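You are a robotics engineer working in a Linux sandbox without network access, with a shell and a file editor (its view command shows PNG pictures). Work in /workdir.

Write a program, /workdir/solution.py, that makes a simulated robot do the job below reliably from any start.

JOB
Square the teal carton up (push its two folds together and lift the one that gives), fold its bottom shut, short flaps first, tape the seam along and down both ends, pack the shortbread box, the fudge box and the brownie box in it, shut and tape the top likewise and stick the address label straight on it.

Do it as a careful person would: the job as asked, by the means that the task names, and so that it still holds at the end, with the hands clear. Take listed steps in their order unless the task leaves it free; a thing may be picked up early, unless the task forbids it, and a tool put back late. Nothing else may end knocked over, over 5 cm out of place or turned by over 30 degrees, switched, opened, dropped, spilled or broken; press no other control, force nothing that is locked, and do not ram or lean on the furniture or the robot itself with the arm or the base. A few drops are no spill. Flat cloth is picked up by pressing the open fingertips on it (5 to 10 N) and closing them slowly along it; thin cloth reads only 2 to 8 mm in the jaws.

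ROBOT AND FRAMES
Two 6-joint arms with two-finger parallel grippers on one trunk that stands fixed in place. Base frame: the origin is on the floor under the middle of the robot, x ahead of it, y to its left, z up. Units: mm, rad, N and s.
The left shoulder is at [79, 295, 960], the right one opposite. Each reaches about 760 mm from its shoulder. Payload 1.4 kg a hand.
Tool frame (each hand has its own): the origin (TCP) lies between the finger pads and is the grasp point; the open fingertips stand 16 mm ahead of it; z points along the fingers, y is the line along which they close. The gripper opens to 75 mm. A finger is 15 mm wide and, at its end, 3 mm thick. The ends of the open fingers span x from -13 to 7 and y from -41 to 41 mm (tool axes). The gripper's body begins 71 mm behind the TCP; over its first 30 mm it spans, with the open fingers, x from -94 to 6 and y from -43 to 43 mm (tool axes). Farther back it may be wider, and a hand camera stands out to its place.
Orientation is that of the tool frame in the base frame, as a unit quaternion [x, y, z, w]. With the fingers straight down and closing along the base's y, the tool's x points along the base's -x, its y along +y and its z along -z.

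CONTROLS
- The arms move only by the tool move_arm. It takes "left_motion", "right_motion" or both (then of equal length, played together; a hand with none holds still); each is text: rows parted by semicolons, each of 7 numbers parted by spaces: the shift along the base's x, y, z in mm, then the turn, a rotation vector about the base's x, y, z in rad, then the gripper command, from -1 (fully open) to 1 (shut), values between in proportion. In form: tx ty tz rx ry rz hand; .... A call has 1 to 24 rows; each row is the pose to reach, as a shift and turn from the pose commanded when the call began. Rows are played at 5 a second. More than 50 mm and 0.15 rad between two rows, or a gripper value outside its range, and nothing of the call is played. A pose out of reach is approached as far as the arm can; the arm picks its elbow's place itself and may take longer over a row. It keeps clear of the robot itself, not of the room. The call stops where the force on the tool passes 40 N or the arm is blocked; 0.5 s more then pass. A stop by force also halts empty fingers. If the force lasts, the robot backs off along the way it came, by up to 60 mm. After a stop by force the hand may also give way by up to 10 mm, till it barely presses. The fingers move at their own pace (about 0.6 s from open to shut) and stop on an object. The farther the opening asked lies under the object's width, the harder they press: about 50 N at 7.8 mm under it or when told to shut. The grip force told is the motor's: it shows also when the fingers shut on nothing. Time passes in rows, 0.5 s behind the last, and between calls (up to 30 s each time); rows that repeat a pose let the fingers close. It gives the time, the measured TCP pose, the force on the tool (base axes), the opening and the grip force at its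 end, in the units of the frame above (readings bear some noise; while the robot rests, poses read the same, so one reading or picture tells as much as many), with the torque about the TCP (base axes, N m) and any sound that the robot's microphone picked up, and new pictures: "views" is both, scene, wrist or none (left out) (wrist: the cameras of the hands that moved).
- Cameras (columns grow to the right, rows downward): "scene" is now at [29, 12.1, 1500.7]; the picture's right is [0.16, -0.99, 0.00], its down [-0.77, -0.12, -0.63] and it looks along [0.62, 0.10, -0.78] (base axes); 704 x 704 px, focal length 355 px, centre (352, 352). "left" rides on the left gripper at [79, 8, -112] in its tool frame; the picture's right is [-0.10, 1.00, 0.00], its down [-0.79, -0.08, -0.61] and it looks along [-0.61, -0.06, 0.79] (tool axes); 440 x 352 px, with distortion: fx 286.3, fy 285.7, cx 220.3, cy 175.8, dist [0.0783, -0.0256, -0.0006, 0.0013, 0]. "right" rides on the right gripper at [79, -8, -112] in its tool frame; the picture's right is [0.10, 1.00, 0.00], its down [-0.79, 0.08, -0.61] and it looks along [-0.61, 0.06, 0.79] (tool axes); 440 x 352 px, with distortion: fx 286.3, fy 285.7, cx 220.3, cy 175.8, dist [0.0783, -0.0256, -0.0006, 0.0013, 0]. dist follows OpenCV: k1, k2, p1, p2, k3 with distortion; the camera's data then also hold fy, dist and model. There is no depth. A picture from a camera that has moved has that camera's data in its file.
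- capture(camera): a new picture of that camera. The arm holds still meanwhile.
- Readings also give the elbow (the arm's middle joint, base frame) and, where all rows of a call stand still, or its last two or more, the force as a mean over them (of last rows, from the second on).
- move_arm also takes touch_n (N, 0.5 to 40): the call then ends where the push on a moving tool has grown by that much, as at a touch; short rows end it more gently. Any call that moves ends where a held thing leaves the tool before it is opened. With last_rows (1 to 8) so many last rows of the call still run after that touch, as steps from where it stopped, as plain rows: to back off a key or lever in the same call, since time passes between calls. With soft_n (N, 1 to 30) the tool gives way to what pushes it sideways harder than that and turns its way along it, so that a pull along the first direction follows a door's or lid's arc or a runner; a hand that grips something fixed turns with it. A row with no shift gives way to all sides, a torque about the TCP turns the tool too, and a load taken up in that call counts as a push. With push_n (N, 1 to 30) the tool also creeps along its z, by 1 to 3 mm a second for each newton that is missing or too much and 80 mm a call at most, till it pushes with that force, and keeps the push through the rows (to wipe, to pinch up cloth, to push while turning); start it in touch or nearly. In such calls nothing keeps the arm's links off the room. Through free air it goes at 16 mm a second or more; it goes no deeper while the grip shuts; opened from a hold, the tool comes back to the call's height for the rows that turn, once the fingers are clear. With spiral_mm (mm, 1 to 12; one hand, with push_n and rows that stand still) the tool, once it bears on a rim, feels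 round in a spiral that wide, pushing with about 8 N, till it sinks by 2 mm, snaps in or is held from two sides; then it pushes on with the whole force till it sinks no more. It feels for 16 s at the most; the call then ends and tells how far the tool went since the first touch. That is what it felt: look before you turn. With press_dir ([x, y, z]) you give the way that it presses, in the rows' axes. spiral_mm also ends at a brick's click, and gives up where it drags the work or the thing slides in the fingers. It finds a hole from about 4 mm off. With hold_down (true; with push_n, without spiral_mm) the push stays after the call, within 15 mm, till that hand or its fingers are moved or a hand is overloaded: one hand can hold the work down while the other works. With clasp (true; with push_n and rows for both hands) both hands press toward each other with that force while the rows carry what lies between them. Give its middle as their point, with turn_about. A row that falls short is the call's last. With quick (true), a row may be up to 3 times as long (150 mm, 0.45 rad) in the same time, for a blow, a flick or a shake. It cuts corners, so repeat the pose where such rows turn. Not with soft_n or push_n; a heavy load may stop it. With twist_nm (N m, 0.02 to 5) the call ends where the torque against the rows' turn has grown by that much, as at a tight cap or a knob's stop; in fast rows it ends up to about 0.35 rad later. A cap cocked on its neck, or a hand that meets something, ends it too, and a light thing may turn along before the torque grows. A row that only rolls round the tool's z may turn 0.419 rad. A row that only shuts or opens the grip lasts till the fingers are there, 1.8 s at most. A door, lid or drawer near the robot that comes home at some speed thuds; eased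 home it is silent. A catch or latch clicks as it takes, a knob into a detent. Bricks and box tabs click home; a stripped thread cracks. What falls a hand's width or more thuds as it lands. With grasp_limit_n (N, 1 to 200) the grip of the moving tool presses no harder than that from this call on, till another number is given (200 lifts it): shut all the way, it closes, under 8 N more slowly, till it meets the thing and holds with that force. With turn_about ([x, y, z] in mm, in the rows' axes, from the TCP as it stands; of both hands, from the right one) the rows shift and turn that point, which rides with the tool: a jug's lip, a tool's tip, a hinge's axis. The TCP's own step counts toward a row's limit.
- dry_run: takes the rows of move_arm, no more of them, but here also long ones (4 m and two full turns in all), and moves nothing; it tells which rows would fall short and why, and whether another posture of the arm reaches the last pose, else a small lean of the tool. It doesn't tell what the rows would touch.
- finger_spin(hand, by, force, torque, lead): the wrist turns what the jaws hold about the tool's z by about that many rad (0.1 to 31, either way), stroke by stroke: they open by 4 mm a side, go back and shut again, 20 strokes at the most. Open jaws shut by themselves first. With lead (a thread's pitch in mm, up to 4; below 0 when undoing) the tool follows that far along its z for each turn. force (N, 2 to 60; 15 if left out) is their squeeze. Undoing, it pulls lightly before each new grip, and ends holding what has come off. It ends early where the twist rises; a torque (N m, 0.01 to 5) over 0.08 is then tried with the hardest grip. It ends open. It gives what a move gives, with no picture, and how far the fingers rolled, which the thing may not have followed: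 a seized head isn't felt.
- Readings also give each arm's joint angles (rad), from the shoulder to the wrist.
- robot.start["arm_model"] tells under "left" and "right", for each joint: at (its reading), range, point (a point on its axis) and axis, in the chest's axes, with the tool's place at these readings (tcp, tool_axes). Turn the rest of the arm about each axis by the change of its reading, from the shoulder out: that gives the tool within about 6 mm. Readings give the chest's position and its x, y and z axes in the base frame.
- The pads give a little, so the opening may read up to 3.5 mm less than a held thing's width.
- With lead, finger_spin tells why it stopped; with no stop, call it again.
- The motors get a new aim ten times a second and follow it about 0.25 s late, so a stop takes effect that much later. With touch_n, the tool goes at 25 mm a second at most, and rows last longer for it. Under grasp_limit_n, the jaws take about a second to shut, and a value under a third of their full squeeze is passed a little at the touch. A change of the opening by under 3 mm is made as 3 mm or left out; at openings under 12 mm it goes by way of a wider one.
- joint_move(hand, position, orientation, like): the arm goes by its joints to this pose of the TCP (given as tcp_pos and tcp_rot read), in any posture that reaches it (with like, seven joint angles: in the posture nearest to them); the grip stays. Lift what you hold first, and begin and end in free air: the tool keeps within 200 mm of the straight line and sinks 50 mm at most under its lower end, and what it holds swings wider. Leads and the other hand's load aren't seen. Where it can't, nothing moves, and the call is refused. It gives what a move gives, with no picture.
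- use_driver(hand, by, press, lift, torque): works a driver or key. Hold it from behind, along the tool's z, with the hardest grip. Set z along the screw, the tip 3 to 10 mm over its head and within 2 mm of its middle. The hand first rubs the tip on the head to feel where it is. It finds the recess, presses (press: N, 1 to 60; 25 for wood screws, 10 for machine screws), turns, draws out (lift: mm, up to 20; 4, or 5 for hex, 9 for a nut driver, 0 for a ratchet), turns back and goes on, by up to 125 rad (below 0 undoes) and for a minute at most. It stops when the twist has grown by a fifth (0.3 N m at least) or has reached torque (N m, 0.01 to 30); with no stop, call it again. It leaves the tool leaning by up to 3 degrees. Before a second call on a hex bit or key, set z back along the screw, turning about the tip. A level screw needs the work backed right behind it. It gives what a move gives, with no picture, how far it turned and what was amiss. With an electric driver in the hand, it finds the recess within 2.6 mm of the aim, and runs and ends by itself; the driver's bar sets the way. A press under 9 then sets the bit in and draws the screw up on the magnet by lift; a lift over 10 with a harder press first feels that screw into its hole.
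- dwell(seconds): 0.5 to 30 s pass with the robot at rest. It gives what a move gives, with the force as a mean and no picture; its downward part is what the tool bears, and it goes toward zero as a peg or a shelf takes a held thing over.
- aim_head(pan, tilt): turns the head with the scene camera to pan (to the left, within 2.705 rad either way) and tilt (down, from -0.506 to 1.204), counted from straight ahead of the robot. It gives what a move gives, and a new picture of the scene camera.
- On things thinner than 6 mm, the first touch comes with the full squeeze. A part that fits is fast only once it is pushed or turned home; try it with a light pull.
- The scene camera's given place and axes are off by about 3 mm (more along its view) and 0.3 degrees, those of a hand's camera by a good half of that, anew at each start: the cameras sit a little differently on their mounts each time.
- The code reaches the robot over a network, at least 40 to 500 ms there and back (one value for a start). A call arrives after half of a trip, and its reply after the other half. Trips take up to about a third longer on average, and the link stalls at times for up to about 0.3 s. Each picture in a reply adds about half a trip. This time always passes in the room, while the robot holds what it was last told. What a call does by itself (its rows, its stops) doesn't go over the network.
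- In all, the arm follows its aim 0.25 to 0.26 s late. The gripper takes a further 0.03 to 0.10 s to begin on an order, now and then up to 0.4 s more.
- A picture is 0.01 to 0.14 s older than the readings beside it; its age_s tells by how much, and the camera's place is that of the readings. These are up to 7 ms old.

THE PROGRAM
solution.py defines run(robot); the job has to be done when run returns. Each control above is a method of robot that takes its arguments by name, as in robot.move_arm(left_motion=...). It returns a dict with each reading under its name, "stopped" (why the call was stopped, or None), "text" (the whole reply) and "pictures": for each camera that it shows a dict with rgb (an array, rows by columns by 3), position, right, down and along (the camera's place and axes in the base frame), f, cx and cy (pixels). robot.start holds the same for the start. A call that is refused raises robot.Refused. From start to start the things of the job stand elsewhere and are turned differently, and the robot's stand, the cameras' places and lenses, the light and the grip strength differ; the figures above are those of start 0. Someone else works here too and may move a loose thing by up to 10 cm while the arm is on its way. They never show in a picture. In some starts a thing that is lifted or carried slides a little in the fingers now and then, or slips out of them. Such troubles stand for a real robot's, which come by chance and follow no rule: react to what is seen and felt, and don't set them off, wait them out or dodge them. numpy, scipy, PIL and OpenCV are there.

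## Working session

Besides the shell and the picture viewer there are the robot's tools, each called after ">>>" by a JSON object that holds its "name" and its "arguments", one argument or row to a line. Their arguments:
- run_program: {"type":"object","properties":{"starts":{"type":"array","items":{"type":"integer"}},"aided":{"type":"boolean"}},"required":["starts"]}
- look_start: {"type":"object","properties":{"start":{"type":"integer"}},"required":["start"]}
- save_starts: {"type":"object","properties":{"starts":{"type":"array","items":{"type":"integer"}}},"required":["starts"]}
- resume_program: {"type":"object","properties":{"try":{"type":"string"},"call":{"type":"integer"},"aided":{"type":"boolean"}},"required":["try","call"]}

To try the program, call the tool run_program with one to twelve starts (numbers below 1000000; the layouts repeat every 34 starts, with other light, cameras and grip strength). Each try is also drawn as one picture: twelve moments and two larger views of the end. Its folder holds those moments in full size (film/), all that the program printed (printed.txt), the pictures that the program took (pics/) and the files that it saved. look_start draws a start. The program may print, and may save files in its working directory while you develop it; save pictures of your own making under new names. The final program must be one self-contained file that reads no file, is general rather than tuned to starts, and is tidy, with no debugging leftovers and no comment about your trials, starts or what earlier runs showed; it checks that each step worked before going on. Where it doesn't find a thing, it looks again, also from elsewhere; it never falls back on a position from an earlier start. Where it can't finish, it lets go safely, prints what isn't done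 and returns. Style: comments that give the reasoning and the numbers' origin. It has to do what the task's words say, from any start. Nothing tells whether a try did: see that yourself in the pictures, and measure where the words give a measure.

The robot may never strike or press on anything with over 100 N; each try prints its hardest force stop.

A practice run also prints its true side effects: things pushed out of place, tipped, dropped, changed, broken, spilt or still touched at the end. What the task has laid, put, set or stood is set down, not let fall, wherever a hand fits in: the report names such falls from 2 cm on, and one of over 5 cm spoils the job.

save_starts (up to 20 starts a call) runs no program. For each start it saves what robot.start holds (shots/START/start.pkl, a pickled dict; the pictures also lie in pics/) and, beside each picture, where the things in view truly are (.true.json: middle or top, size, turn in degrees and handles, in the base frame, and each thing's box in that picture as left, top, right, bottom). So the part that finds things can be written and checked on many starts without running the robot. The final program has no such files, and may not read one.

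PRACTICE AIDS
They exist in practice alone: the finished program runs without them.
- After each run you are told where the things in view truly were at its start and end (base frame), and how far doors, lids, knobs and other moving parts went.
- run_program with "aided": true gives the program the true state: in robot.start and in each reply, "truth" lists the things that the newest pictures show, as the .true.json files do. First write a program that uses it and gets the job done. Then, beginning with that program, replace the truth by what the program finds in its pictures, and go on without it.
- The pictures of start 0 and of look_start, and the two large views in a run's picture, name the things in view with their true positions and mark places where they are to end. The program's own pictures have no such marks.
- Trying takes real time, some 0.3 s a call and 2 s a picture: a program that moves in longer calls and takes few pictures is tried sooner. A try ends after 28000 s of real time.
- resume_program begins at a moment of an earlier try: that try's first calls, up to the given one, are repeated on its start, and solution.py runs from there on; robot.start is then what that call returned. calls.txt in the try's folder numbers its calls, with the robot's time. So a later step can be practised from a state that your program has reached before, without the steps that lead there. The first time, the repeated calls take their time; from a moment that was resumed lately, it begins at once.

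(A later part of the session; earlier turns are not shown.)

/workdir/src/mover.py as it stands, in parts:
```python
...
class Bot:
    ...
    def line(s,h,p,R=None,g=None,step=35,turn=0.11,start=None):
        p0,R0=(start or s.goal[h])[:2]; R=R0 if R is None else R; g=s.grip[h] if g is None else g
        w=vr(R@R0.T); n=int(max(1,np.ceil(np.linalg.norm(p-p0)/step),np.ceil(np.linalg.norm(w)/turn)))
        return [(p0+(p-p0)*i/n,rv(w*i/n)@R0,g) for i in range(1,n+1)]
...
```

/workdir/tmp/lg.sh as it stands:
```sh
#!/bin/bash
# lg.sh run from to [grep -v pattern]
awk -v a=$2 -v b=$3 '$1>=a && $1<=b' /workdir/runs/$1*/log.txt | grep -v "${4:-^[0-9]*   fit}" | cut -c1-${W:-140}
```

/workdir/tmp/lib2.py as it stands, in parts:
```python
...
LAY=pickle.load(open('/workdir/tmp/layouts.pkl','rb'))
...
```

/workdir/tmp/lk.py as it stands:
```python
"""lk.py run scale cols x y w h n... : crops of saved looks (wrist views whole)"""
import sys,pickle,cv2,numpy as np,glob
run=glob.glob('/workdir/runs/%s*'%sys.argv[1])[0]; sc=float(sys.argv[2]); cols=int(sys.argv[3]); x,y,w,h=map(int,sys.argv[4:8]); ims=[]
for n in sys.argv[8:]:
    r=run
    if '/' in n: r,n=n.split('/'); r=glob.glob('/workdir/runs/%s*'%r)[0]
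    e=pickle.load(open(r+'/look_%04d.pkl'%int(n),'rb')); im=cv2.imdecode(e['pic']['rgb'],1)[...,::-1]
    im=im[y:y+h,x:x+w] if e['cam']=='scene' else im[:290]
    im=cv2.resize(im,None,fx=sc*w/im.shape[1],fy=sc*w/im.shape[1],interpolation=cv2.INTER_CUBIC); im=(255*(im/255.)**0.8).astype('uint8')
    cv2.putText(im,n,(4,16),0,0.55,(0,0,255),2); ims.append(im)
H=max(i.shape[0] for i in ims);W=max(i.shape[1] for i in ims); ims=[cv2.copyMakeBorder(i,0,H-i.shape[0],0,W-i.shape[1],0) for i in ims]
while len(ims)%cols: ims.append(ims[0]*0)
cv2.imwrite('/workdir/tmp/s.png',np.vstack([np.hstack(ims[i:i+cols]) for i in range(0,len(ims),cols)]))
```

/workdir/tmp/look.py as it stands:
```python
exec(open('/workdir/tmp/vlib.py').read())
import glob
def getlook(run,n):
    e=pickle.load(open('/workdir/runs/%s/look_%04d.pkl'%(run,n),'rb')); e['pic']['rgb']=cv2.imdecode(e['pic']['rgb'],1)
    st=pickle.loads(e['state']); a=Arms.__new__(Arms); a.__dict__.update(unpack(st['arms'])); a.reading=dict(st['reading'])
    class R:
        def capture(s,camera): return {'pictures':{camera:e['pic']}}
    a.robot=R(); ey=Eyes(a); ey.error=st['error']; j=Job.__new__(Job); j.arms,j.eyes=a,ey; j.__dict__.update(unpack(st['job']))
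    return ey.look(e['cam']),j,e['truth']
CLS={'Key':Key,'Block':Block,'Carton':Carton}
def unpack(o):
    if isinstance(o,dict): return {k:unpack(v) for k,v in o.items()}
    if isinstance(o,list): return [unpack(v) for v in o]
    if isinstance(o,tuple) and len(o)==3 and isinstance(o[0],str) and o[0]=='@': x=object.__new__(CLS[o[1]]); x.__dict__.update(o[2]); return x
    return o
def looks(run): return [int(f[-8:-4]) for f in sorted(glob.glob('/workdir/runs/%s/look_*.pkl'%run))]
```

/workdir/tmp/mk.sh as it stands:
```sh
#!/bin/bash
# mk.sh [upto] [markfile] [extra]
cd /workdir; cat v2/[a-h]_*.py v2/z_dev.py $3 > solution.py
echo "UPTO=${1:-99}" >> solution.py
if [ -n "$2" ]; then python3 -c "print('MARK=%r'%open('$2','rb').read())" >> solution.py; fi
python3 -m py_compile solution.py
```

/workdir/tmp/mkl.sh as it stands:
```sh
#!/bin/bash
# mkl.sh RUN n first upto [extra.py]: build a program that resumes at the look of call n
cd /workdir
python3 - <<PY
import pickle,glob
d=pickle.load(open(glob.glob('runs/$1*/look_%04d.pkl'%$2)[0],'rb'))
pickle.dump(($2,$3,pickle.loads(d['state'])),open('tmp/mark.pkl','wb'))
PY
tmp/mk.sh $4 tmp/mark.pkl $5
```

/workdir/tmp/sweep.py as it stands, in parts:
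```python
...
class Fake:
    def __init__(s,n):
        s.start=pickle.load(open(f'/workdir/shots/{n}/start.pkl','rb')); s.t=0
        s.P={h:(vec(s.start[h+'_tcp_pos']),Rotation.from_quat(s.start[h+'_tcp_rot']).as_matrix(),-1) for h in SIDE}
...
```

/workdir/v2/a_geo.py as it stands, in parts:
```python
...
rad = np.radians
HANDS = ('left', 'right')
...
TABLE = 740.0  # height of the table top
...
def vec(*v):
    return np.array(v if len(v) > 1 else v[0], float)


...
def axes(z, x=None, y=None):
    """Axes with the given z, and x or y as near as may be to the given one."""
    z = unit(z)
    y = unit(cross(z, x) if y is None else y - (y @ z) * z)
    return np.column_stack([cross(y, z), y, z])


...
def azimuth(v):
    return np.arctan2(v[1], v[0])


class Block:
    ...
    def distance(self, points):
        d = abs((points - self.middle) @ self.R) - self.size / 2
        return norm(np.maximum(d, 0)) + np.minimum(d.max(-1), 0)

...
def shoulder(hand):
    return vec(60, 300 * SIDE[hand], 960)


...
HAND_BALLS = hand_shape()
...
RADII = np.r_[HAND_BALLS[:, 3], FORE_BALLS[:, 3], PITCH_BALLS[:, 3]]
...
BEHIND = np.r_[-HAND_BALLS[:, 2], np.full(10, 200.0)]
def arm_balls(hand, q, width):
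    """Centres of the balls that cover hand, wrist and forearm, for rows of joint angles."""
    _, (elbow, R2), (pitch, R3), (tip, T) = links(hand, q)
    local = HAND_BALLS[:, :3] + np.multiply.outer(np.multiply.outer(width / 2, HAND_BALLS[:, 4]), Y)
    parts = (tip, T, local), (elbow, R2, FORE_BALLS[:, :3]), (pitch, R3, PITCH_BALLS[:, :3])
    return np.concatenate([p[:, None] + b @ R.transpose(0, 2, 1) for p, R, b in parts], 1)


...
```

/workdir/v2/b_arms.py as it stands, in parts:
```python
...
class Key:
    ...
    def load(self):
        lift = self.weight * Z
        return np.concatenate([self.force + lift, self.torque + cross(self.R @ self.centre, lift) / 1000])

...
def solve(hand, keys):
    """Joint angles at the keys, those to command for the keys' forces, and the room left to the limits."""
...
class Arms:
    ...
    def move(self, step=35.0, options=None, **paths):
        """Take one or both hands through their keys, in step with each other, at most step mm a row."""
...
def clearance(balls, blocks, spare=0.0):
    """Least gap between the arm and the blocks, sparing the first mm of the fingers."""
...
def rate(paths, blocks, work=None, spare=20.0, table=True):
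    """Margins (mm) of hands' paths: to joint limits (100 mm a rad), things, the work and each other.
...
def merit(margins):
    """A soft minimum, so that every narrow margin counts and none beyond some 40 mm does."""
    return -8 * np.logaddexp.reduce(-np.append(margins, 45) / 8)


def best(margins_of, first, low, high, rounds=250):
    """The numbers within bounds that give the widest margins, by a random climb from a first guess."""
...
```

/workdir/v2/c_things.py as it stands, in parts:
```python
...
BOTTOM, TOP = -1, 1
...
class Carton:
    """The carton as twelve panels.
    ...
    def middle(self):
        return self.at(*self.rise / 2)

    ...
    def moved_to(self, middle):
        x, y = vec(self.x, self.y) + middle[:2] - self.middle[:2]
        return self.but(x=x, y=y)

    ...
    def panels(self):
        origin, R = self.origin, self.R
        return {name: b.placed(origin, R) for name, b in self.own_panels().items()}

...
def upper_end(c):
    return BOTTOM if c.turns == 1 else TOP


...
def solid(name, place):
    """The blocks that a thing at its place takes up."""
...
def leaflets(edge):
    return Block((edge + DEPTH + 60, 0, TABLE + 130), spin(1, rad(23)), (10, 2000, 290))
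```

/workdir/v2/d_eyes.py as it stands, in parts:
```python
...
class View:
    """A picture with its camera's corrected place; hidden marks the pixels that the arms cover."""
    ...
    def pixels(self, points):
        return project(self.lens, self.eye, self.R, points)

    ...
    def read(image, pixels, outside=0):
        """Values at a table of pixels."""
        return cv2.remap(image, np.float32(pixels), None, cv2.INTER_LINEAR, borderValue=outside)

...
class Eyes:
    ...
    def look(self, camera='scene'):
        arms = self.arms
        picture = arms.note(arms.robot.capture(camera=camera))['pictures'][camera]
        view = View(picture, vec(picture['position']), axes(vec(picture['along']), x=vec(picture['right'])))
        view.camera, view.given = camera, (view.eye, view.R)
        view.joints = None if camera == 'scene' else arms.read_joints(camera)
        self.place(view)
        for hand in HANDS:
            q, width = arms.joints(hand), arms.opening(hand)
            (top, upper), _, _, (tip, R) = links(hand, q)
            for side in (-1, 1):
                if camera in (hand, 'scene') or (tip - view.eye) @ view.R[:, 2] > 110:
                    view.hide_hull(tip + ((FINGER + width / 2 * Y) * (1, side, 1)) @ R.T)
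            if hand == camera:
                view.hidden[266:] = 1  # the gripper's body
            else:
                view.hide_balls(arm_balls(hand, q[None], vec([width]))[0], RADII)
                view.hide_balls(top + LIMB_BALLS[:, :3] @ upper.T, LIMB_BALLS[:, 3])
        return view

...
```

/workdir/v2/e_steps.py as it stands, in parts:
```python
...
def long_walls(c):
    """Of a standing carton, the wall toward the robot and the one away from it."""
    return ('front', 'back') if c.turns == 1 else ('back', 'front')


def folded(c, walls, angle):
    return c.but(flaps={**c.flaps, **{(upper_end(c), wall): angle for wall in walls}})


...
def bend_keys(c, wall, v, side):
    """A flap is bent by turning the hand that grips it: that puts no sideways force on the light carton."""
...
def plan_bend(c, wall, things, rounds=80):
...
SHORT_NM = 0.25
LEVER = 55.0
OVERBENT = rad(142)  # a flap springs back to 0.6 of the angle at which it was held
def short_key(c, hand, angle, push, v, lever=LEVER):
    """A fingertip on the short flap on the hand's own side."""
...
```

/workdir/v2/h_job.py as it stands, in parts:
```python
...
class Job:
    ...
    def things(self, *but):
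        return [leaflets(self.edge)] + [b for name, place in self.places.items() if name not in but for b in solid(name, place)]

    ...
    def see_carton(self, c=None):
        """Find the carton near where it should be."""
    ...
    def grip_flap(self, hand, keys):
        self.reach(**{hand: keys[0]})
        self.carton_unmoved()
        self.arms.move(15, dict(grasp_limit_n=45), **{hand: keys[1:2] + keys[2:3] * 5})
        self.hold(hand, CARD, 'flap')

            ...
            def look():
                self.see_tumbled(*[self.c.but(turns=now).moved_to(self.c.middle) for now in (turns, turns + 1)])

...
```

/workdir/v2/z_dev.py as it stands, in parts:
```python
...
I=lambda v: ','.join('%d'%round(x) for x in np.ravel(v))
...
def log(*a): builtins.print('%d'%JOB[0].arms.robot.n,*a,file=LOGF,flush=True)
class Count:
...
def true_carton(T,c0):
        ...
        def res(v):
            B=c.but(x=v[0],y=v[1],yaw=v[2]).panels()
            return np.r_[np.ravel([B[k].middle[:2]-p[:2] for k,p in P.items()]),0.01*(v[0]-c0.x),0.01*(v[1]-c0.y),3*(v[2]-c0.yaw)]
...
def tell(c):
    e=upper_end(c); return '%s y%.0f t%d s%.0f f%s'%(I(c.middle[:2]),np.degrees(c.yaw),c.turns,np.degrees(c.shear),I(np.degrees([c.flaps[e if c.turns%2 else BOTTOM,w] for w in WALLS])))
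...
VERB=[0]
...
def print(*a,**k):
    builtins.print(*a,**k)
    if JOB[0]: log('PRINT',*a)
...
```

```bash
cd /workdir; export OMP_NUM_THREADS=1; cat > tmp/t1.py <<'EOF'
exec(open('/workdir/tmp/look.py').read())
v,job,T=getlook('082_start11',456); c=job.c; things=job.things()
wall='front'
hand,keys,m,vv=plan_bend(c,wall,things); print(hand,I(m),vv)
for i in (0,1,3,5,7):
    k=keys[i]; q,aim,room=solve(hand,[k]); b=arm_balls(hand,q,vec([k.width]))[0]
    out=[]
    for name,B in c.panels().items():
        if name==(TOP,wall): continue
        d=B.distance(b)-RADII; d=np.where(BEHIND>=30,d,99); j=d.argmin()
        if d[j]<15: out.append((name,int(d[j]),int(j),int(BEHIND[j]),int(clearance(b,[B],30))))
    print(i,I(k.p),I(np.degrees(q)),I(np.degrees(aim-q)),out)
print(len(HAND_BALLS))
EOF
python3 tmp/t1.py
cat > tmp/e1.py <<'EOF'
def prelude(job):
    VERB[0]=1; job.see_carton()
    for wall in long_walls(job.c)[::-1][:1]:
        hand, keys, _, v = plan_bend(job.c, wall, job.things())
        job.grip_flap(hand, keys)
        for k in keys[3:8]:
            job.arms.move(12, **{hand:k}); job.eyes.look(); log(tell(true_carton(TRUTH,job.c)))
        job.eyes.look('left')
EOF
tmp/mkl.sh 082_start11 456 7 0 tmp/e1.py
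```

```text
left 10,6,93,7,62,70 [81.   -1.08  1.31]
0 443,54,921 -25,7,131,-17,-22,15 0,0,0,0,0,0 []
1 474,17,895 -29,19,123,-22,-19,13 0,0,0,0,0,0 []
3 464,9,893 -35,17,128,-28,-7,22 0,2,2,8,1,2 []
5 447,-5,879 -48,24,135,-50,16,43 0,2,2,8,0,1 [((1, 'back'), 13, 38, 86, 13)]
7 436,-13,856 -55,46,135,-82,31,72 0,2,1,8,0,1 [('back', 6, 42, 86, 6), ((1, 'back'), 1, 29, 70, -2), ('left', 7, 42, 86, 7), ((1, 'left'), 9, 42, 86, 9)]
63
```

>>> {"name": "resume_program", "arguments": {
  "try": "082_start11",
  "call": 456,
  "aided": true
}}

```text
start 11: the program ran to its end; ended at 1269 s after 16 calls; force stops 0; side effects: oc carton back top is still touched; oc carton front top is still touched; picture: runs/083_start11/film.png
truly, at the start (base frame, mm): teal carton middle [329.0, -72.0, 742.0], turned -82.0 degrees; shortbread box middle [334.0, 248.0, 759.0], turned 162.0 degrees; teal carton inside top [285.0, -78.0, 818.0], turned -82.0 degrees; fudge box middle [319.0, 116.0, 756.0], turned -28.0 degrees; brownie box middle [558.0, 38.0, 758.0], turned -93.0 degrees; address label middle [509.0, 215.0, 815.0], turned -81.0 degrees; swirl lollipop middle [348.0, 468.0, 779.0], turned -90.0 degrees; swirl lollipop middle [348.0, 408.0, 779.0], turned -90.0 degrees; peppermint stick middle [301.0, 408.0, 772.0], turned 0.0 degrees; gingerbread roof middle [455.0, 474.0, 792.0], turned 0.0 degrees; gingerbread roof middle [455.0, 430.0, 792.0], turned 0.0 degrees; biscuit holder middle [410.0, 408.0, 755.0], turned -90.0 degrees; teal carton left bottom flap middle [241.0, -54.0, 748.0], turned to 0.0 degrees (shut 90.0, open 0.0); green-dotted tree biscuit middle [455.0, 386.0, 783.0], turned 0.0 degrees; teal carton front bottom flap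 middle [242.0, -84.0, 742.0], turned to 0.0 degrees (shut 90.0, open 0.0); grooved board middle [430.0, 680.0, 748.0], turned -90.0 degrees
truly, at the end (base frame, mm): teal carton middle [436.0, -157.0, 799.0], turned 126.0 degrees; teal carton right top flap middle [433.0, -64.0, 865.0], turned to 87.4 degrees (shut 90.0, open 0.0); teal carton right wall middle [429.0, -26.0, 816.0], turned to 89.7 degrees (shut 90.0, open 0.0); teal carton back top flap middle [497.0, -96.0, 913.0], turned to 53.8 degrees (shut 90.0, open 0.0); teal carton front top flap middle [403.0, -169.0, 881.0], turned to 0.2 degrees (shut 90.0, open 0.0); teal carton back wall middle [547.0, -68.0, 858.0], turned to 90.3 degrees (shut 90.0, open 0.0); teal carton left top flap middle [513.0, -174.0, 881.0], turned to 87.1 degrees (shut 90.0, open 0.0); teal carton left wall middle [553.0, -198.0, 841.0], turned to 89.7 degrees (shut 90.0, open 0.0); carton leaflet middle [714.0, -100.0, 873.0], turned -89.0 degrees; red tape gun middle [365.0, -392.0, 769.0], turned 50.0 degrees
truly, parts that move: teal carton left bottom flap turns from 90 (shut) to 0 (open) degrees: 0 at the start, 0 to 89.9 on the way, 89.7 at the end; teal carton front bottom flap turns from 90 (shut) to 0 (open) degrees: 0 at the start, 0 to 90.2 on the way, 90 at the end; teal carton right wall turns from 90 (shut) to 0 (open) degrees: 89.8 at the start, 89.7 to 89.8 on the way, 89.7 at the end; teal carton right top flap turns from 90 (shut) to 0 (open) degrees: -1.2 at the start, -1.2 to 136.5 on the way, 87.4 at the end; teal carton right bottom flap turns from 90 (shut) to 0 (open) degrees: 89.9 at the start, 89.7 to 89.9 on the way, 89.7 at the end; teal carton front top flap turns from 90 (shut) to 0 (open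) degrees: 1.1 at the start, -2 to 1.1 on the way, 0.2 at the end; teal carton back bottom flap turns from 90 (shut) to 0 (open) degrees: 90.2 at the start, 90 to 90.2 on the way, 90 at the end; teal carton back wall turns from 90 (shut) to 0 (open) degrees: 90.2 at the start, 90.2 to 90.3 on the way, 90.3 at the end
```

```bash
cd /workdir; W=150 tmp/lg.sh 083_start11 456 510 XXX; python3 tmp/lk.py 083_start11 2 3 200 200 230 190 $(ls runs/083_start11/look_* | sed 's/.*look_0//;s/.pkl//' | tail -6 | head -5)
```

```text
457   carton 30 0.91 462,-89 y-50 t3 s90 f2,90,-3,90 true 466,-89 y-50 t3 s90 f2,90,-3,90
457    plan_bend ('left', '30,8,93,-1,70,72')
458       left goal 440,53,930 miss -1,0,0 0,0,0 F 0,0,0 w 40.9
459   carton 12 0.90 462,-89 y-50 t3 s90 f2,90,-4,90 true 467,-90 y-51 t3 s90 f-1,83,-2,81
460       left goal 468,21,895 miss 1,-1,3 0,0,1 F 0,0,0 w 2.8
460   hold flap 2.8
461       left goal 457,13,892 miss 0,1,2 0,0,0 F 0,0,-5 w 2.8
462 470,-87 y-51 t3 s90 f18,82,-1,81
463       left goal 448,5,887 miss 1,3,5 -2,1,1 F 0,0,-5 w 4.2
464 469,-87 y-51 t3 s90 f25,84,-1,82
465       left goal 440,-1,878 miss -3,0,-1 1,0,0 F 0,0,-5 w 2.8
466 470,-86 y-51 t3 s90 f48,87,-1,86
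467       left goal 434,-6,867 miss -5,-13,18 -3,-1,-2 F 0,0,-5 w 3.1
468 463,-103 y-55 t3 s90 f53,87,0,87
469       left goal 430,-9,855 miss -1,-28,47 -8,-5,-3 F 0,0,-5 w 3.4
470 487,-113 y-52 t3 s90 f54,87,0,87
471 PRINT
```

View /workdir/tmp/s.png

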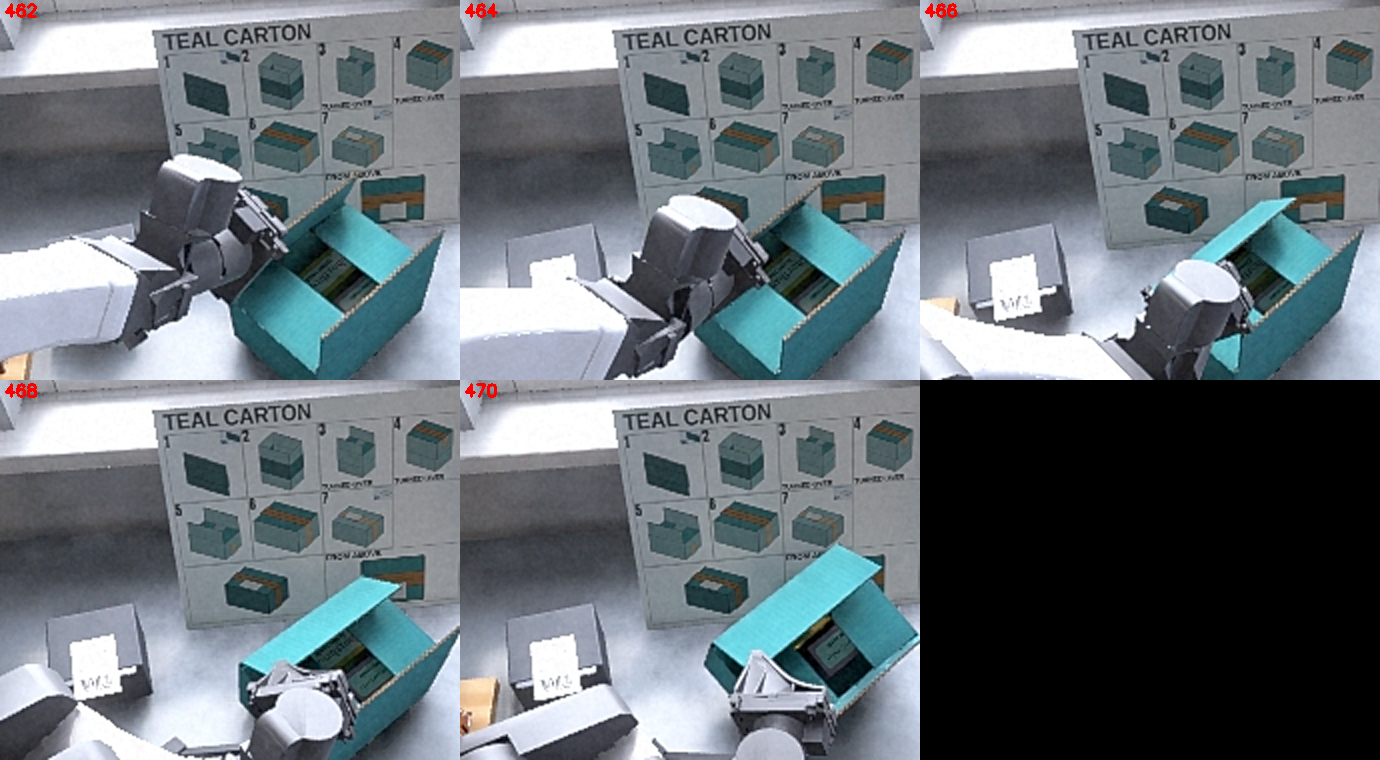

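```bash
cd /workdir; for r in runs/07[5-9]* runs/08[01]*; do [ -f $r/log.txt ] && grep -A14 "BEND front\|BEND back" $r/log.txt | grep "carton 12\|carton 20\|BEND" | sed 's/.*true//' | awk -v r=$r 'BEGIN{printf "%s: ",r}{printf "%s | ", $NF}END{print ""}'; done; grep -l "top flap" runs/0[5-7]*/printed.txt 2>/dev/null | tail -3; ls runs | awk -F_ '{print $1}' | uniq | tr '\n' ' ' | tail -c 200
```

```text
runs/076_start11: 
runs/076_start13: 
runs/076_start24: 
runs/076_start8: 
runs/077_start11: 
runs/077_start13: back | f-26,89,-1,82 | front | f-26,89,43,85 | 
runs/077_start24: back | f-32,82,-1,88 | front | f-32,84,43,88 | 
runs/077_start8: 
runs/078_start24: 
runs/079_start11: back | f-26,85,0,85 | front | f-26,85,43,88 | 
runs/079_start13: 
runs/079_start24: back | f-31,80,0,89 | front | f-31,84,42,89 | 
runs/079_start8: 
runs/081_start11: back | f-32,81,0,85 | front | f-32,84,43,88 | 
runs/081_start13: 
runs/081_start24: back | f-30,86,0,84 | front | f-30,86,43,87 | 
runs/081_start8: 
034 035 036 037 038 039 040 041 042 043 044 045 046 047 048 049 050 051 052 053 054 055 056 057 058 059 060 061 062 063 064 065 066 067 068 069 070 071 072 073 074 075 076 077 078 079 080 081 082 083 
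```

```bash
cd /workdir; export OMP_NUM_THREADS=1; cat > tmp/t1.py <<'EOF'
exec(open('/workdir/tmp/lib2.py').read())
def station(x,y): return vec(x,y,azimuth(vec(x,y,0)-shoulder('left')-60*Y))
for x,y in ((450,-83),(470,-130),(485,-130),(450,-160)):
    s=station(x,y); things=[leaflets(340 if x==485 else 190 if x==450 else 290)]+solid('label',vec(x+60,y+300 if y<-100 else 215,0))
    for dyaw in (0,-10,10):
      out=[]
      for turns in (1,3):
        c=folded(Carton(0,0,s[2]+rad(dyaw),turns,np.pi/2).moved_to(s),HANDS,rad(85)); near,far=long_walls(c)
        for label,cc,w in (('far n0',c,far),('far n-29',folded(c,[near],rad(-29)),far),('far n44',folded(c,[near],rad(44)),far),('near f44',folded(c,[far],rad(44)),near)):
            if turns==1 and label in('far n0','far n44'): continue
            h,k,m,v=plan_bend(cc,w,things,120); out.append('t%d %s:%s%d,%d s%d'%(turns,label,h[0],m[0],m[3],np.degrees(v[1])))
      print(x,y,dyaw,' | '.join(out),flush=True)
EOF
python3 tmp/t1.py
```

```text
450 -83 0 t1 far n-29:l29,20 s-68 | t1 near f44:l35,20 s68 | t3 far n0:l34,-3 s-48 | t3 far n-29:l35,1 s-51 | t3 far n44:l48,4 s-47 | t3 near f44:l19,12 s63
450 -83 -10 t1 far n-29:l25,20 s-68 | t1 near f44:l48,20 s68 | t3 far n0:l11,4 s-56 | t3 far n-29:l21,1 s-51 | t3 far n44:l31,4 s-47 | t3 near f44:l26,18 s67
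450 -83 10 t1 far n-29:l38,20 s-68 | t1 near f44:l28,20 s68 | t3 far n0:l40,-1 s-49 | t3 far n-29:l38,5 s-57 | t3 far n44:l39,4 s-47 | t3 near f44:l12,8 s60
470 -130 0 t1 far n-29:l39,20 s-68 | t1 near f44:l45,20 s68 | t3 far n0:l19,14 s-65 | t3 far n-29:l29,10 s-60 | t3 far n44:l22,13 s-63 | t3 near f44:l23,18 s67
470 -130 -10 t1 far n-29:l35,20 s-68 | t1 near f44:l57,20 s68 | t3 far n0:l12,15 s-65 | t3 far n-29:l12,15 s-65 | t3 far n44:l14,14 s-64 | t3 near f44:l34,20 s68
470 -130 10 t1 far n-29:l48,20 s-68 | t1 near f44:l37,20 s68 | t3 far n0:l45,7 s-59 | t3 far n-29:l44,9 s-60 | t3 far n44:l41,9 s-61 | t3 near f44:l19,13 s63
485 -130 0 t1 far n-29:l42,20 s-68 | t1 near f44:l47,20 s68 | t3 far n0:l19,18 s-67 | t3 far n-29:l19,18 s-67 | t3 far n44:l21,17 s-66 | t3 near f44:l24,20 s68
485 -130 -10 t1 far n-29:l38,20 s-68 | t1 near f44:l59,20 s68 | t3 far n0:l14,17 s-66 | t3 far n-29:l14,17 s-66 | t3 far n44:l16,16 s-65 | t3 near f44:l37,20 s68
485 -130 10 t1 far n-29:l50,20 s-68 | t1 near f44:l40,20 s68 | t3 far n0:l32,15 s-65 | t3 far n-29:l32,15 s-66 | t3 far n44:l36,14 s-64 | t3 near f44:l20,16 s65
450 -160 0 t1 far n-29:l41,20 s-68 | t1 near f44:l46,20 s68 | t3 far n0:l24,12 s-64 | t3 far n-29:l32,9 s-60 | t3 far n44:l63,4 s-47 | t3 near f44:l25,18 s67
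450 -160 -10 t1 far n-29:l37,20 s-68 | t1 near f44:l58,20 s68 | t3 far n0:l14,17 s-66 | t3 far n-29:l14,17 s-66 | t3 far n44:l16,15 s-65 | t3 near f44:l36,20 s68
450 -160 10 t1 far n-29:l50,20 s-68 | t1 near f44:l39,20 s68 | t3 far n0:r13,22 s-40 | t3 far n-29:l50,7 s-59 | t3 far n44:l42,4 s-47 | t3 near f44:l23,13 s63
```

```bash
cd /workdir; export OMP_NUM_THREADS=1; cat > tmp/t1.py <<'EOF'
exec(open('/workdir/tmp/lib2.py').read())
def station(x,y): return vec(x,y,azimuth(vec(x,y,0)-shoulder('left')-60*Y))
def scan(c,wall,things,aside,end):
    others=[b for name,b in c.panels().items() if name!=(upper_end(c),wall)]; res={}
    for h in HANDS:
      for side in(1,-1):
        for s in(1,-1):
          for skew in np.arange(15,96,5):
            keys=bend_keys(c,wall,(aside*s,-rad(skew)*s,rad(end)),side); ks=[keys[i] for i in(0,1,5,7)]
            if solve(h,ks)[2].min()<0: continue
            m=rate({h:ks},things,lambda i:others,30); k=h[0]+'%+d%+d'%(side,s)
            if k not in res or merit(m)>res[k][0]: res[k]=(merit(m),skew,m)
    return ' '.join('%s s%d %d,%d,%d'%(k,r[1],r[2][0],r[2][1],r[2][3]) for k,r in sorted(res.items(),key=lambda r:-r[1][0])[:2])
for x,y in ((450,-83),(470,-130),(485,-130),(450,-160)):
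    s=station(x,y); things=[leaflets(340 if x==485 else 190 if x==450 else 290)]+solid('label',vec(x+60,y+300 if y<-100 else 215,0))
    for dyaw in (0,8):
        c=folded(Carton(0,0,s[2]+rad(dyaw),3,np.pi/2).moved_to(s),HANDS,rad(85)); near,far=long_walls(c)
        for aside,end in((81,76),(87,73)):
          print(x,y,dyaw,aside,end,' | '.join(label+': '+scan(cc,w,things,aside,end) for label,cc,w in (('far n0',c,far),('far n44',folded(c,[near],rad(44)),far),('near f44',folded(c,[far],rad(44)),near))),flush=True)
EOF
python3 tmp/t1.py
```

```text
450 -83 0 81 76 far n0: l+1+1 s25 25,56,-6 | far n44: l+1+1 s45 45,12,-1 | near f44: l-1-1 s60 21,41,8
450 -83 0 87 73 far n0: l+1+1 s55 25,7,5 | far n44: l+1+1 s45 54,24,4 | near f44: l-1-1 s60 27,39,14
450 -83 8 81 76 far n0: l+1+1 s50 45,8,-3 | far n44: l+1+1 s45 37,19,-1 | near f44: l-1-1 s60 9,32,8
450 -83 8 87 73 far n0: l+1+1 s55 41,10,5 | far n44: l+1+1 s45 39,32,4 | near f44: l-1-1 s60 14,28,14
470 -130 0 81 76 far n0: l+1+1 s60 23,8,8 | far n44: l+1+1 s60 23,8,8 | near f44: l-1-1 s65 23,43,15
470 -130 0 87 73 far n0: l+1+1 s65 18,9,19 | far n44: l+1+1 s60 28,14,14 | near f44: l-1-1 s65 26,40,19
470 -130 8 81 76 far n0: l+1+1 s60 34,3,8 | far n44: l+1+1 s60 34,3,8 | near f44: l-1-1 s65 14,27,15
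470 -130 8 87 73 far n0: l+1+1 s60 39,10,9 | far n44: l+1+1 s60 39,10,14 | near f44: l-1-1 s60 27,40,14
485 -130 0 81 76 far n0: l+1+1 s65 18,15,13 | far n44: l+1+1 s65 18,15,15 | near f44: l-1-1 s65 26,53,15
485 -130 0 87 73 far n0: l+1+1 s65 21,18,19 | far n44: l+1+1 s60 31,22,14 | near f44: l-1-1 s65 30,50,19
485 -130 8 81 76 far n0: l+1+1 s60 37,13,8 r-1+1 s45 1,8,17 | far n44: l+1+1 s65 26,8,15 r-1+1 s45 1,8,17 | near f44: l-1-1 s65 17,36,15
485 -130 8 87 73 far n0: l+1+1 s65 30,12,19 | far n44: l+1+1 s60 42,18,14 | near f44: l-1-1 s65 21,33,19
450 -160 0 81 76 far n0: l+1+1 s60 26,0,8 | far n44: l+1+1 s60 26,0,8 | near f44: l-1-1 s65 25,34,15
450 -160 0 87 73 far n0: l+1+1 s60 31,7,9 | far n44: l+1+1 s60 31,7,14 | near f44: l-1-1 s65 29,31,19
450 -160 8 81 76 far n0: l+1+1 s55 50,2,0 r-1+1 s50 2,-3,17 | far n44: l+1+1 s45 40,20,-1 r-1+1 s50 2,-3,17 | near f44: l-1-1 s65 16,20,15
450 -160 8 87 73 far n0: l+1+1 s55 56,12,5 r-1+1 s25 7,10,17 | far n44: l+1+1 s45 42,33,4 r-1+1 s30 7,8,20 | near f44: l-1-1 s60 30,35,14
```

```bash
cd /workdir; export OMP_NUM_THREADS=1; cat > tmp/t1.py <<'EOF'
exec(open('/workdir/tmp/lib2.py').read())
def station(x,y): return vec(x,y,azimuth(vec(x,y,0)-shoulder('left')-60*Y))
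def table(c,wall,aside,end,s,side):
    P=c.panels(); other=[P[TOP,w] for w in('front','back') if w!=wall]; rest=[b for n,b in P.items() if n not in((TOP,'front'),(TOP,'back'))]; out=[]
    for skew in np.arange(40,81,5):
        keys=bend_keys(c,wall,(aside*s,-rad(skew)*s,rad(end)),side); ks=[keys[i] for i in(1,4,5,6,7)]
        q,aim,room=solve('left',ks); b=arm_balls('left',q,vec([k.width for k in ks]))
        out.append('%d:%d/%d/%d'%(skew,100*room.min(),min(clearance(x,other,20) for x in b),min(clearance(x,rest,20) for x in b)))
    return ' '.join(out)
for x,y in ((450,-83),(450,-130),(480,-130)):
    s=station(x,y)
    c=folded(Carton(0,0,s[2],3,np.pi/2).moved_to(s),HANDS,rad(85)); near,far=long_walls(c)
    for aside,end in((86,74),):
        for label,cc,w,k in (('far n0',c,far,1),('far n44',folded(c,[near],rad(44)),far,1),('near f0',c,near,-1),('near f44',folded(c,[far],rad(44)),near,-1)):
            print(x,y,label,table(cc,w,aside,end,k,k),flush=True)
EOF
python3 tmp/t1.py; python3 - <<'EOF'
exec(open('/workdir/tmp/lib2.py').read())
for n in range(34):
    T=LAY[n]; e=T['swirl lollipop']['centre'][0]-158
    if e<260: print(n,int(e),I(T['address label']['centre'][:2]),I(T['red tape gun']['centre'][:2]) if 'red tape gun' in T else '',end=' | ')
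EOF
```

```text
450 -83 far n0 40:47/-18/-2 45:50/-18/-2 50:36/-11/1 55:23/-7/4 60:11/-1/8 65:1/8/8 70:-8/18/7 75:-17/27/7 80:-24/36/6
450 -83 far n44 40:47/-8/-2 45:50/-7/-2 50:36/-7/1 55:23/-4/4 60:11/3/8 65:1/10/8 70:-8/12/7 75:-17/16/7 80:-24/21/6
450 -83 near f0 40:31/-18/-2 45:38/-18/-2 50:46/-11/1 55:39/-7/4 60:25/-1/8 65:12/8/8 70:0/18/7 75:-9/27/7 80:-19/36/6
450 -83 near f44 40:31/-8/-2 45:38/-7/-2 50:46/-7/1 55:39/-4/4 60:25/3/8 65:12/10/8 70:0/12/7 75:-9/16/7 80:-19/21/6
450 -130 far n0 40:48/-18/-2 45:57/-18/-2 50:45/-11/1 55:33/-7/4 60:22/-1/8 65:12/8/8 70:3/18/7 75:-4/27/7 80:-11/36/6
450 -130 far n44 40:48/-8/-2 45:57/-7/-2 50:45/-7/1 55:33/-4/4 60:22/3/8 65:12/10/8 70:3/12/7 75:-4/16/7 80:-11/21/6
450 -130 near f0 40:34/-18/-2 45:41/-18/-2 50:49/-11/1 55:46/-7/4 60:33/-1/8 65:21/8/8 70:10/18/7 75:1/27/7 80:-7/36/6
450 -130 near f44 40:34/-8/-2 45:41/-7/-2 50:49/-7/1 55:46/-4/4 60:33/3/8 65:21/10/8 70:10/12/7 75:1/16/7 80:-7/21/6
480 -130 far n0 40:50/-18/-2 45:58/-18/-2 50:51/-11/1 55:39/-7/4 60:28/-1/8 65:19/8/8 70:10/18/7 75:2/27/7 80:-4/36/6
480 -130 far n44 40:50/-8/-2 45:58/-7/-2 50:51/-7/1 55:39/-4/4 60:28/3/8 65:19/10/8 70:10/12/7 75:2/16/7 80:-4/21/6
480 -130 near f0 40:35/-18/-2 45:43/-18/-2 50:51/-11/1 55:51/-7/4 60:38/-1/8 65:27/8/8 70:17/18/7 75:7/27/7 80:0/36/6
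480 -130 near f44 40:35/-8/-2 45:43/-7/-2 50:51/-7/1 55:51/-4/4 60:38/3/8 65:27/10/8 70:17/12/7 75:7/16/7 80:0/21/6
2 240 516,233  | 3 190 493,45  | 4 240 566,211  | 9 190 493,145  | 11 190 509,215  | 13 190 493,45  | 14 240 543,95  | 16 240 528,56  | 17 240 530,109  | 18 240 557,159  | 20 190 505,171  | 21 190 530,170  | 22 240 541,118  | 25 240 543,95  | 26 240 560,266  | 28 240 517,82  | 29 190 496,172  | 33 190 488,247 417,-335 | 
```

```bash
cd /workdir; export OMP_NUM_THREADS=1; cat > tmp/t2.py <<'EOF'
exec(open('/workdir/tmp/lib2.py').read())
ims=[]
for n in (33,11,24,26,2,4,20,9):
    st=pickle.load(open(f'shots/{n}/start.pkl','rb')); p=st['pictures']['scene']
    v=View(p,vec(p['position']),axes(vec(p['along']),x=vec(p['right'])))
    x,y=np.meshgrid(np.arange(800,150,-2.5),np.arange(0,-780,-2.5),indexing='ij')
    im=np.uint8(np.clip(v.read(v.rgb,v.pixels(np.stack([x,y,0*x+TABLE],-1))),0,255))[...,::-1].copy()
    for yy in (-400,-500,-600): cv2.line(im,(int(-yy/2.5),0),(int(-yy/2.5),260),(0,0,255),1)
    cv2.putText(im,'%d l%d'%(n,LAY[n]['swirl lollipop']['centre'][1]),(3,14),0,0.5,(0,255,255),1); ims.append(im)
cv2.imwrite('tmp/s.png',np.vstack([np.hstack(ims[:4]),np.hstack(ims[4:])]))
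EOF
python3 tmp/t2.py
```

```text
(no output)
```

View /workdir/tmp/s.png

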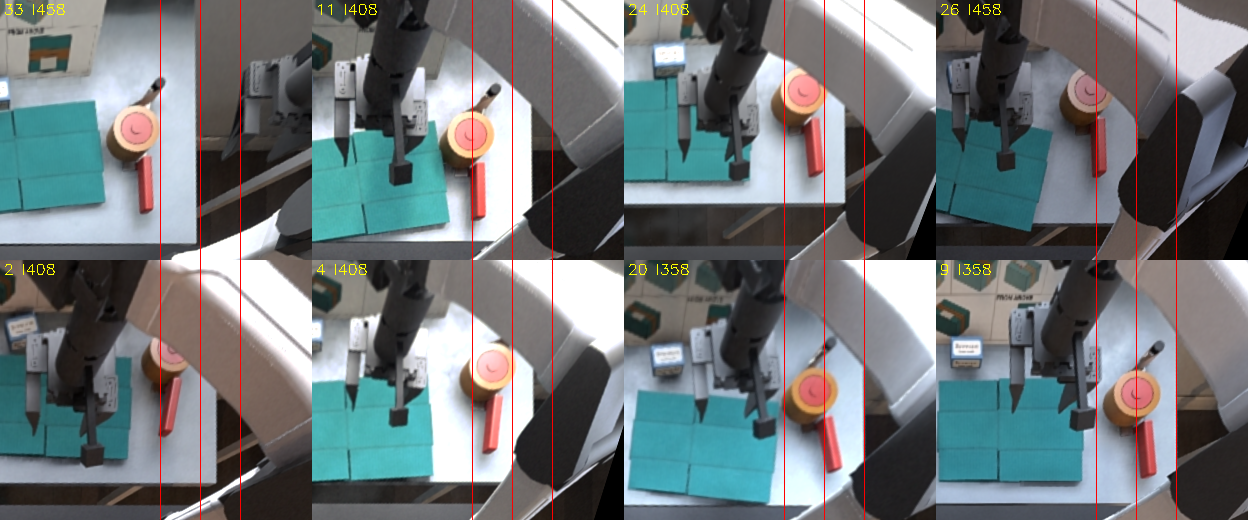

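```bash
cd /workdir; export OMP_NUM_THREADS=1; cat > tmp/t3.py <<'EOF'
import sys
exec(open('/workdir/tmp/lib2.py').read())
def station(x,y): return vec(x,y,azimuth(vec(x,y,0)-shoulder('left')-60*Y))
turns=int(sys.argv[1])
def mk(c):
    fixed=[b for name,b in c.panels().items() if name in HANDS or name in((upper_end(c),'front'),(upper_end(c),'back'))]
    def margins(v):
        keys={h:[short_key(c,h,a,SHORT_NM*1000/LEVER,v) for a in(rad(30),rad(70),rad(105),OVERBENT)] for h in HANDS}
        return rate(keys,[leaflets(190 if c.middle[0]<460 else 290)],lambda i:fixed,15)
    return margins
cs=[]
for x,y,d in ((452,-125,3),(490,-135,-3),(455,-165,0)):
    s=station(x,y); c=Carton(0,0,s[2]+rad(d),turns,np.pi/2).moved_to(s)
    if turns==1: c=folded(c,['front'],rad(-28))
    cs.append(mk(c))
low,high=vec([-0.5,-0.5,rad(35),rad(62),-0.5,-48]*2),vec([1.2,1.5,rad(70),rad(88),1.7,10]*2)
rng=np.random.default_rng(turns); t0=time.time(); res=[]
f=lambda v:np.min([m(v) for m in cs],0)
while time.time()-t0<420:
    firsts=[rng.uniform(low,high) for _ in range(40)]; first=max(firsts,key=lambda v:merit(cs[0](v)))
    v,m=best(cs[0],first,low,high,500)
    if merit(m)>5: v,m=best(f,v,low,high,700); res.append((merit(m),v,m))
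for r in sorted(res,key=lambda r:-r[0])[:5]: print(turns,int(r[0]),r[1].round(2).tolist(),I(r[2]))
EOF
python3 tmp/t3.py 1 > tmp/o1.txt & python3 tmp/t3.py 3 > tmp/o3.txt; wait; cat tmp/o1.txt tmp/o3.txt
```

```text
1 10 [-0.14, -0.09, 0.61, 1.19, 1.62, 10.0, 1.19, 0.72, 0.61, 1.11, -0.5, 8.99] 36,97,159,15,79,37,108,160,24,92,29
1 10 [-0.01, -0.09, 0.61, 1.19, 1.6, 10.0, 1.19, 0.66, 0.61, 1.12, -0.5, 3.59] 39,97,159,15,79,32,108,160,24,92,29
1 10 [-0.15, -0.07, 0.61, 1.18, 1.61, 10.0, 1.19, 0.72, 0.61, 1.13, -0.5, 7.41] 38,96,159,15,79,37,108,160,25,92,28
1 10 [-0.03, -0.11, 0.61, 1.18, 1.6, 8.73, 1.19, 0.71, 0.61, 1.12, -0.5, 7.3] 39,97,159,15,79,36,108,160,24,92,28
1 10 [-0.13, -0.09, 0.61, 1.2, 1.57, 10.0, 1.19, 0.69, 0.61, 1.1, -0.5, 1.79] 42,97,159,15,79,35,108,160,23,92,27
3 9 [-0.11, -0.5, 0.61, 1.15, 1.65, 10.0, 1.06, 0.55, 0.88, 1.08, -0.5, 10.0] 34,99,84,14,75,34,70,86,21,91,30
3 9 [-0.1, -0.5, 0.61, 1.14, 1.63, 10.0, 0.97, 0.56, 0.94, 1.11, -0.5, 7.9] 36,99,84,13,75,33,74,86,22,92,28
3 9 [-0.11, -0.5, 0.61, 1.15, 1.65, 10.0, 0.95, 0.64, 0.93, 1.08, -0.5, 10.0] 34,99,84,14,75,32,79,86,22,92,28
3 9 [-0.12, -0.5, 0.61, 1.14, 1.63, 10.0, 0.92, 0.58, 0.98, 1.08, -0.5, 10.0] 36,99,84,13,75,33,73,86,21,92,28
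3 9 [-0.1, -0.5, 0.61, 1.14, 1.63, 10.0, 0.94, 0.62, 0.99, 1.08, -0.5, 9.67] 36,99,84,13,75,35,77,86,22,92,26
```

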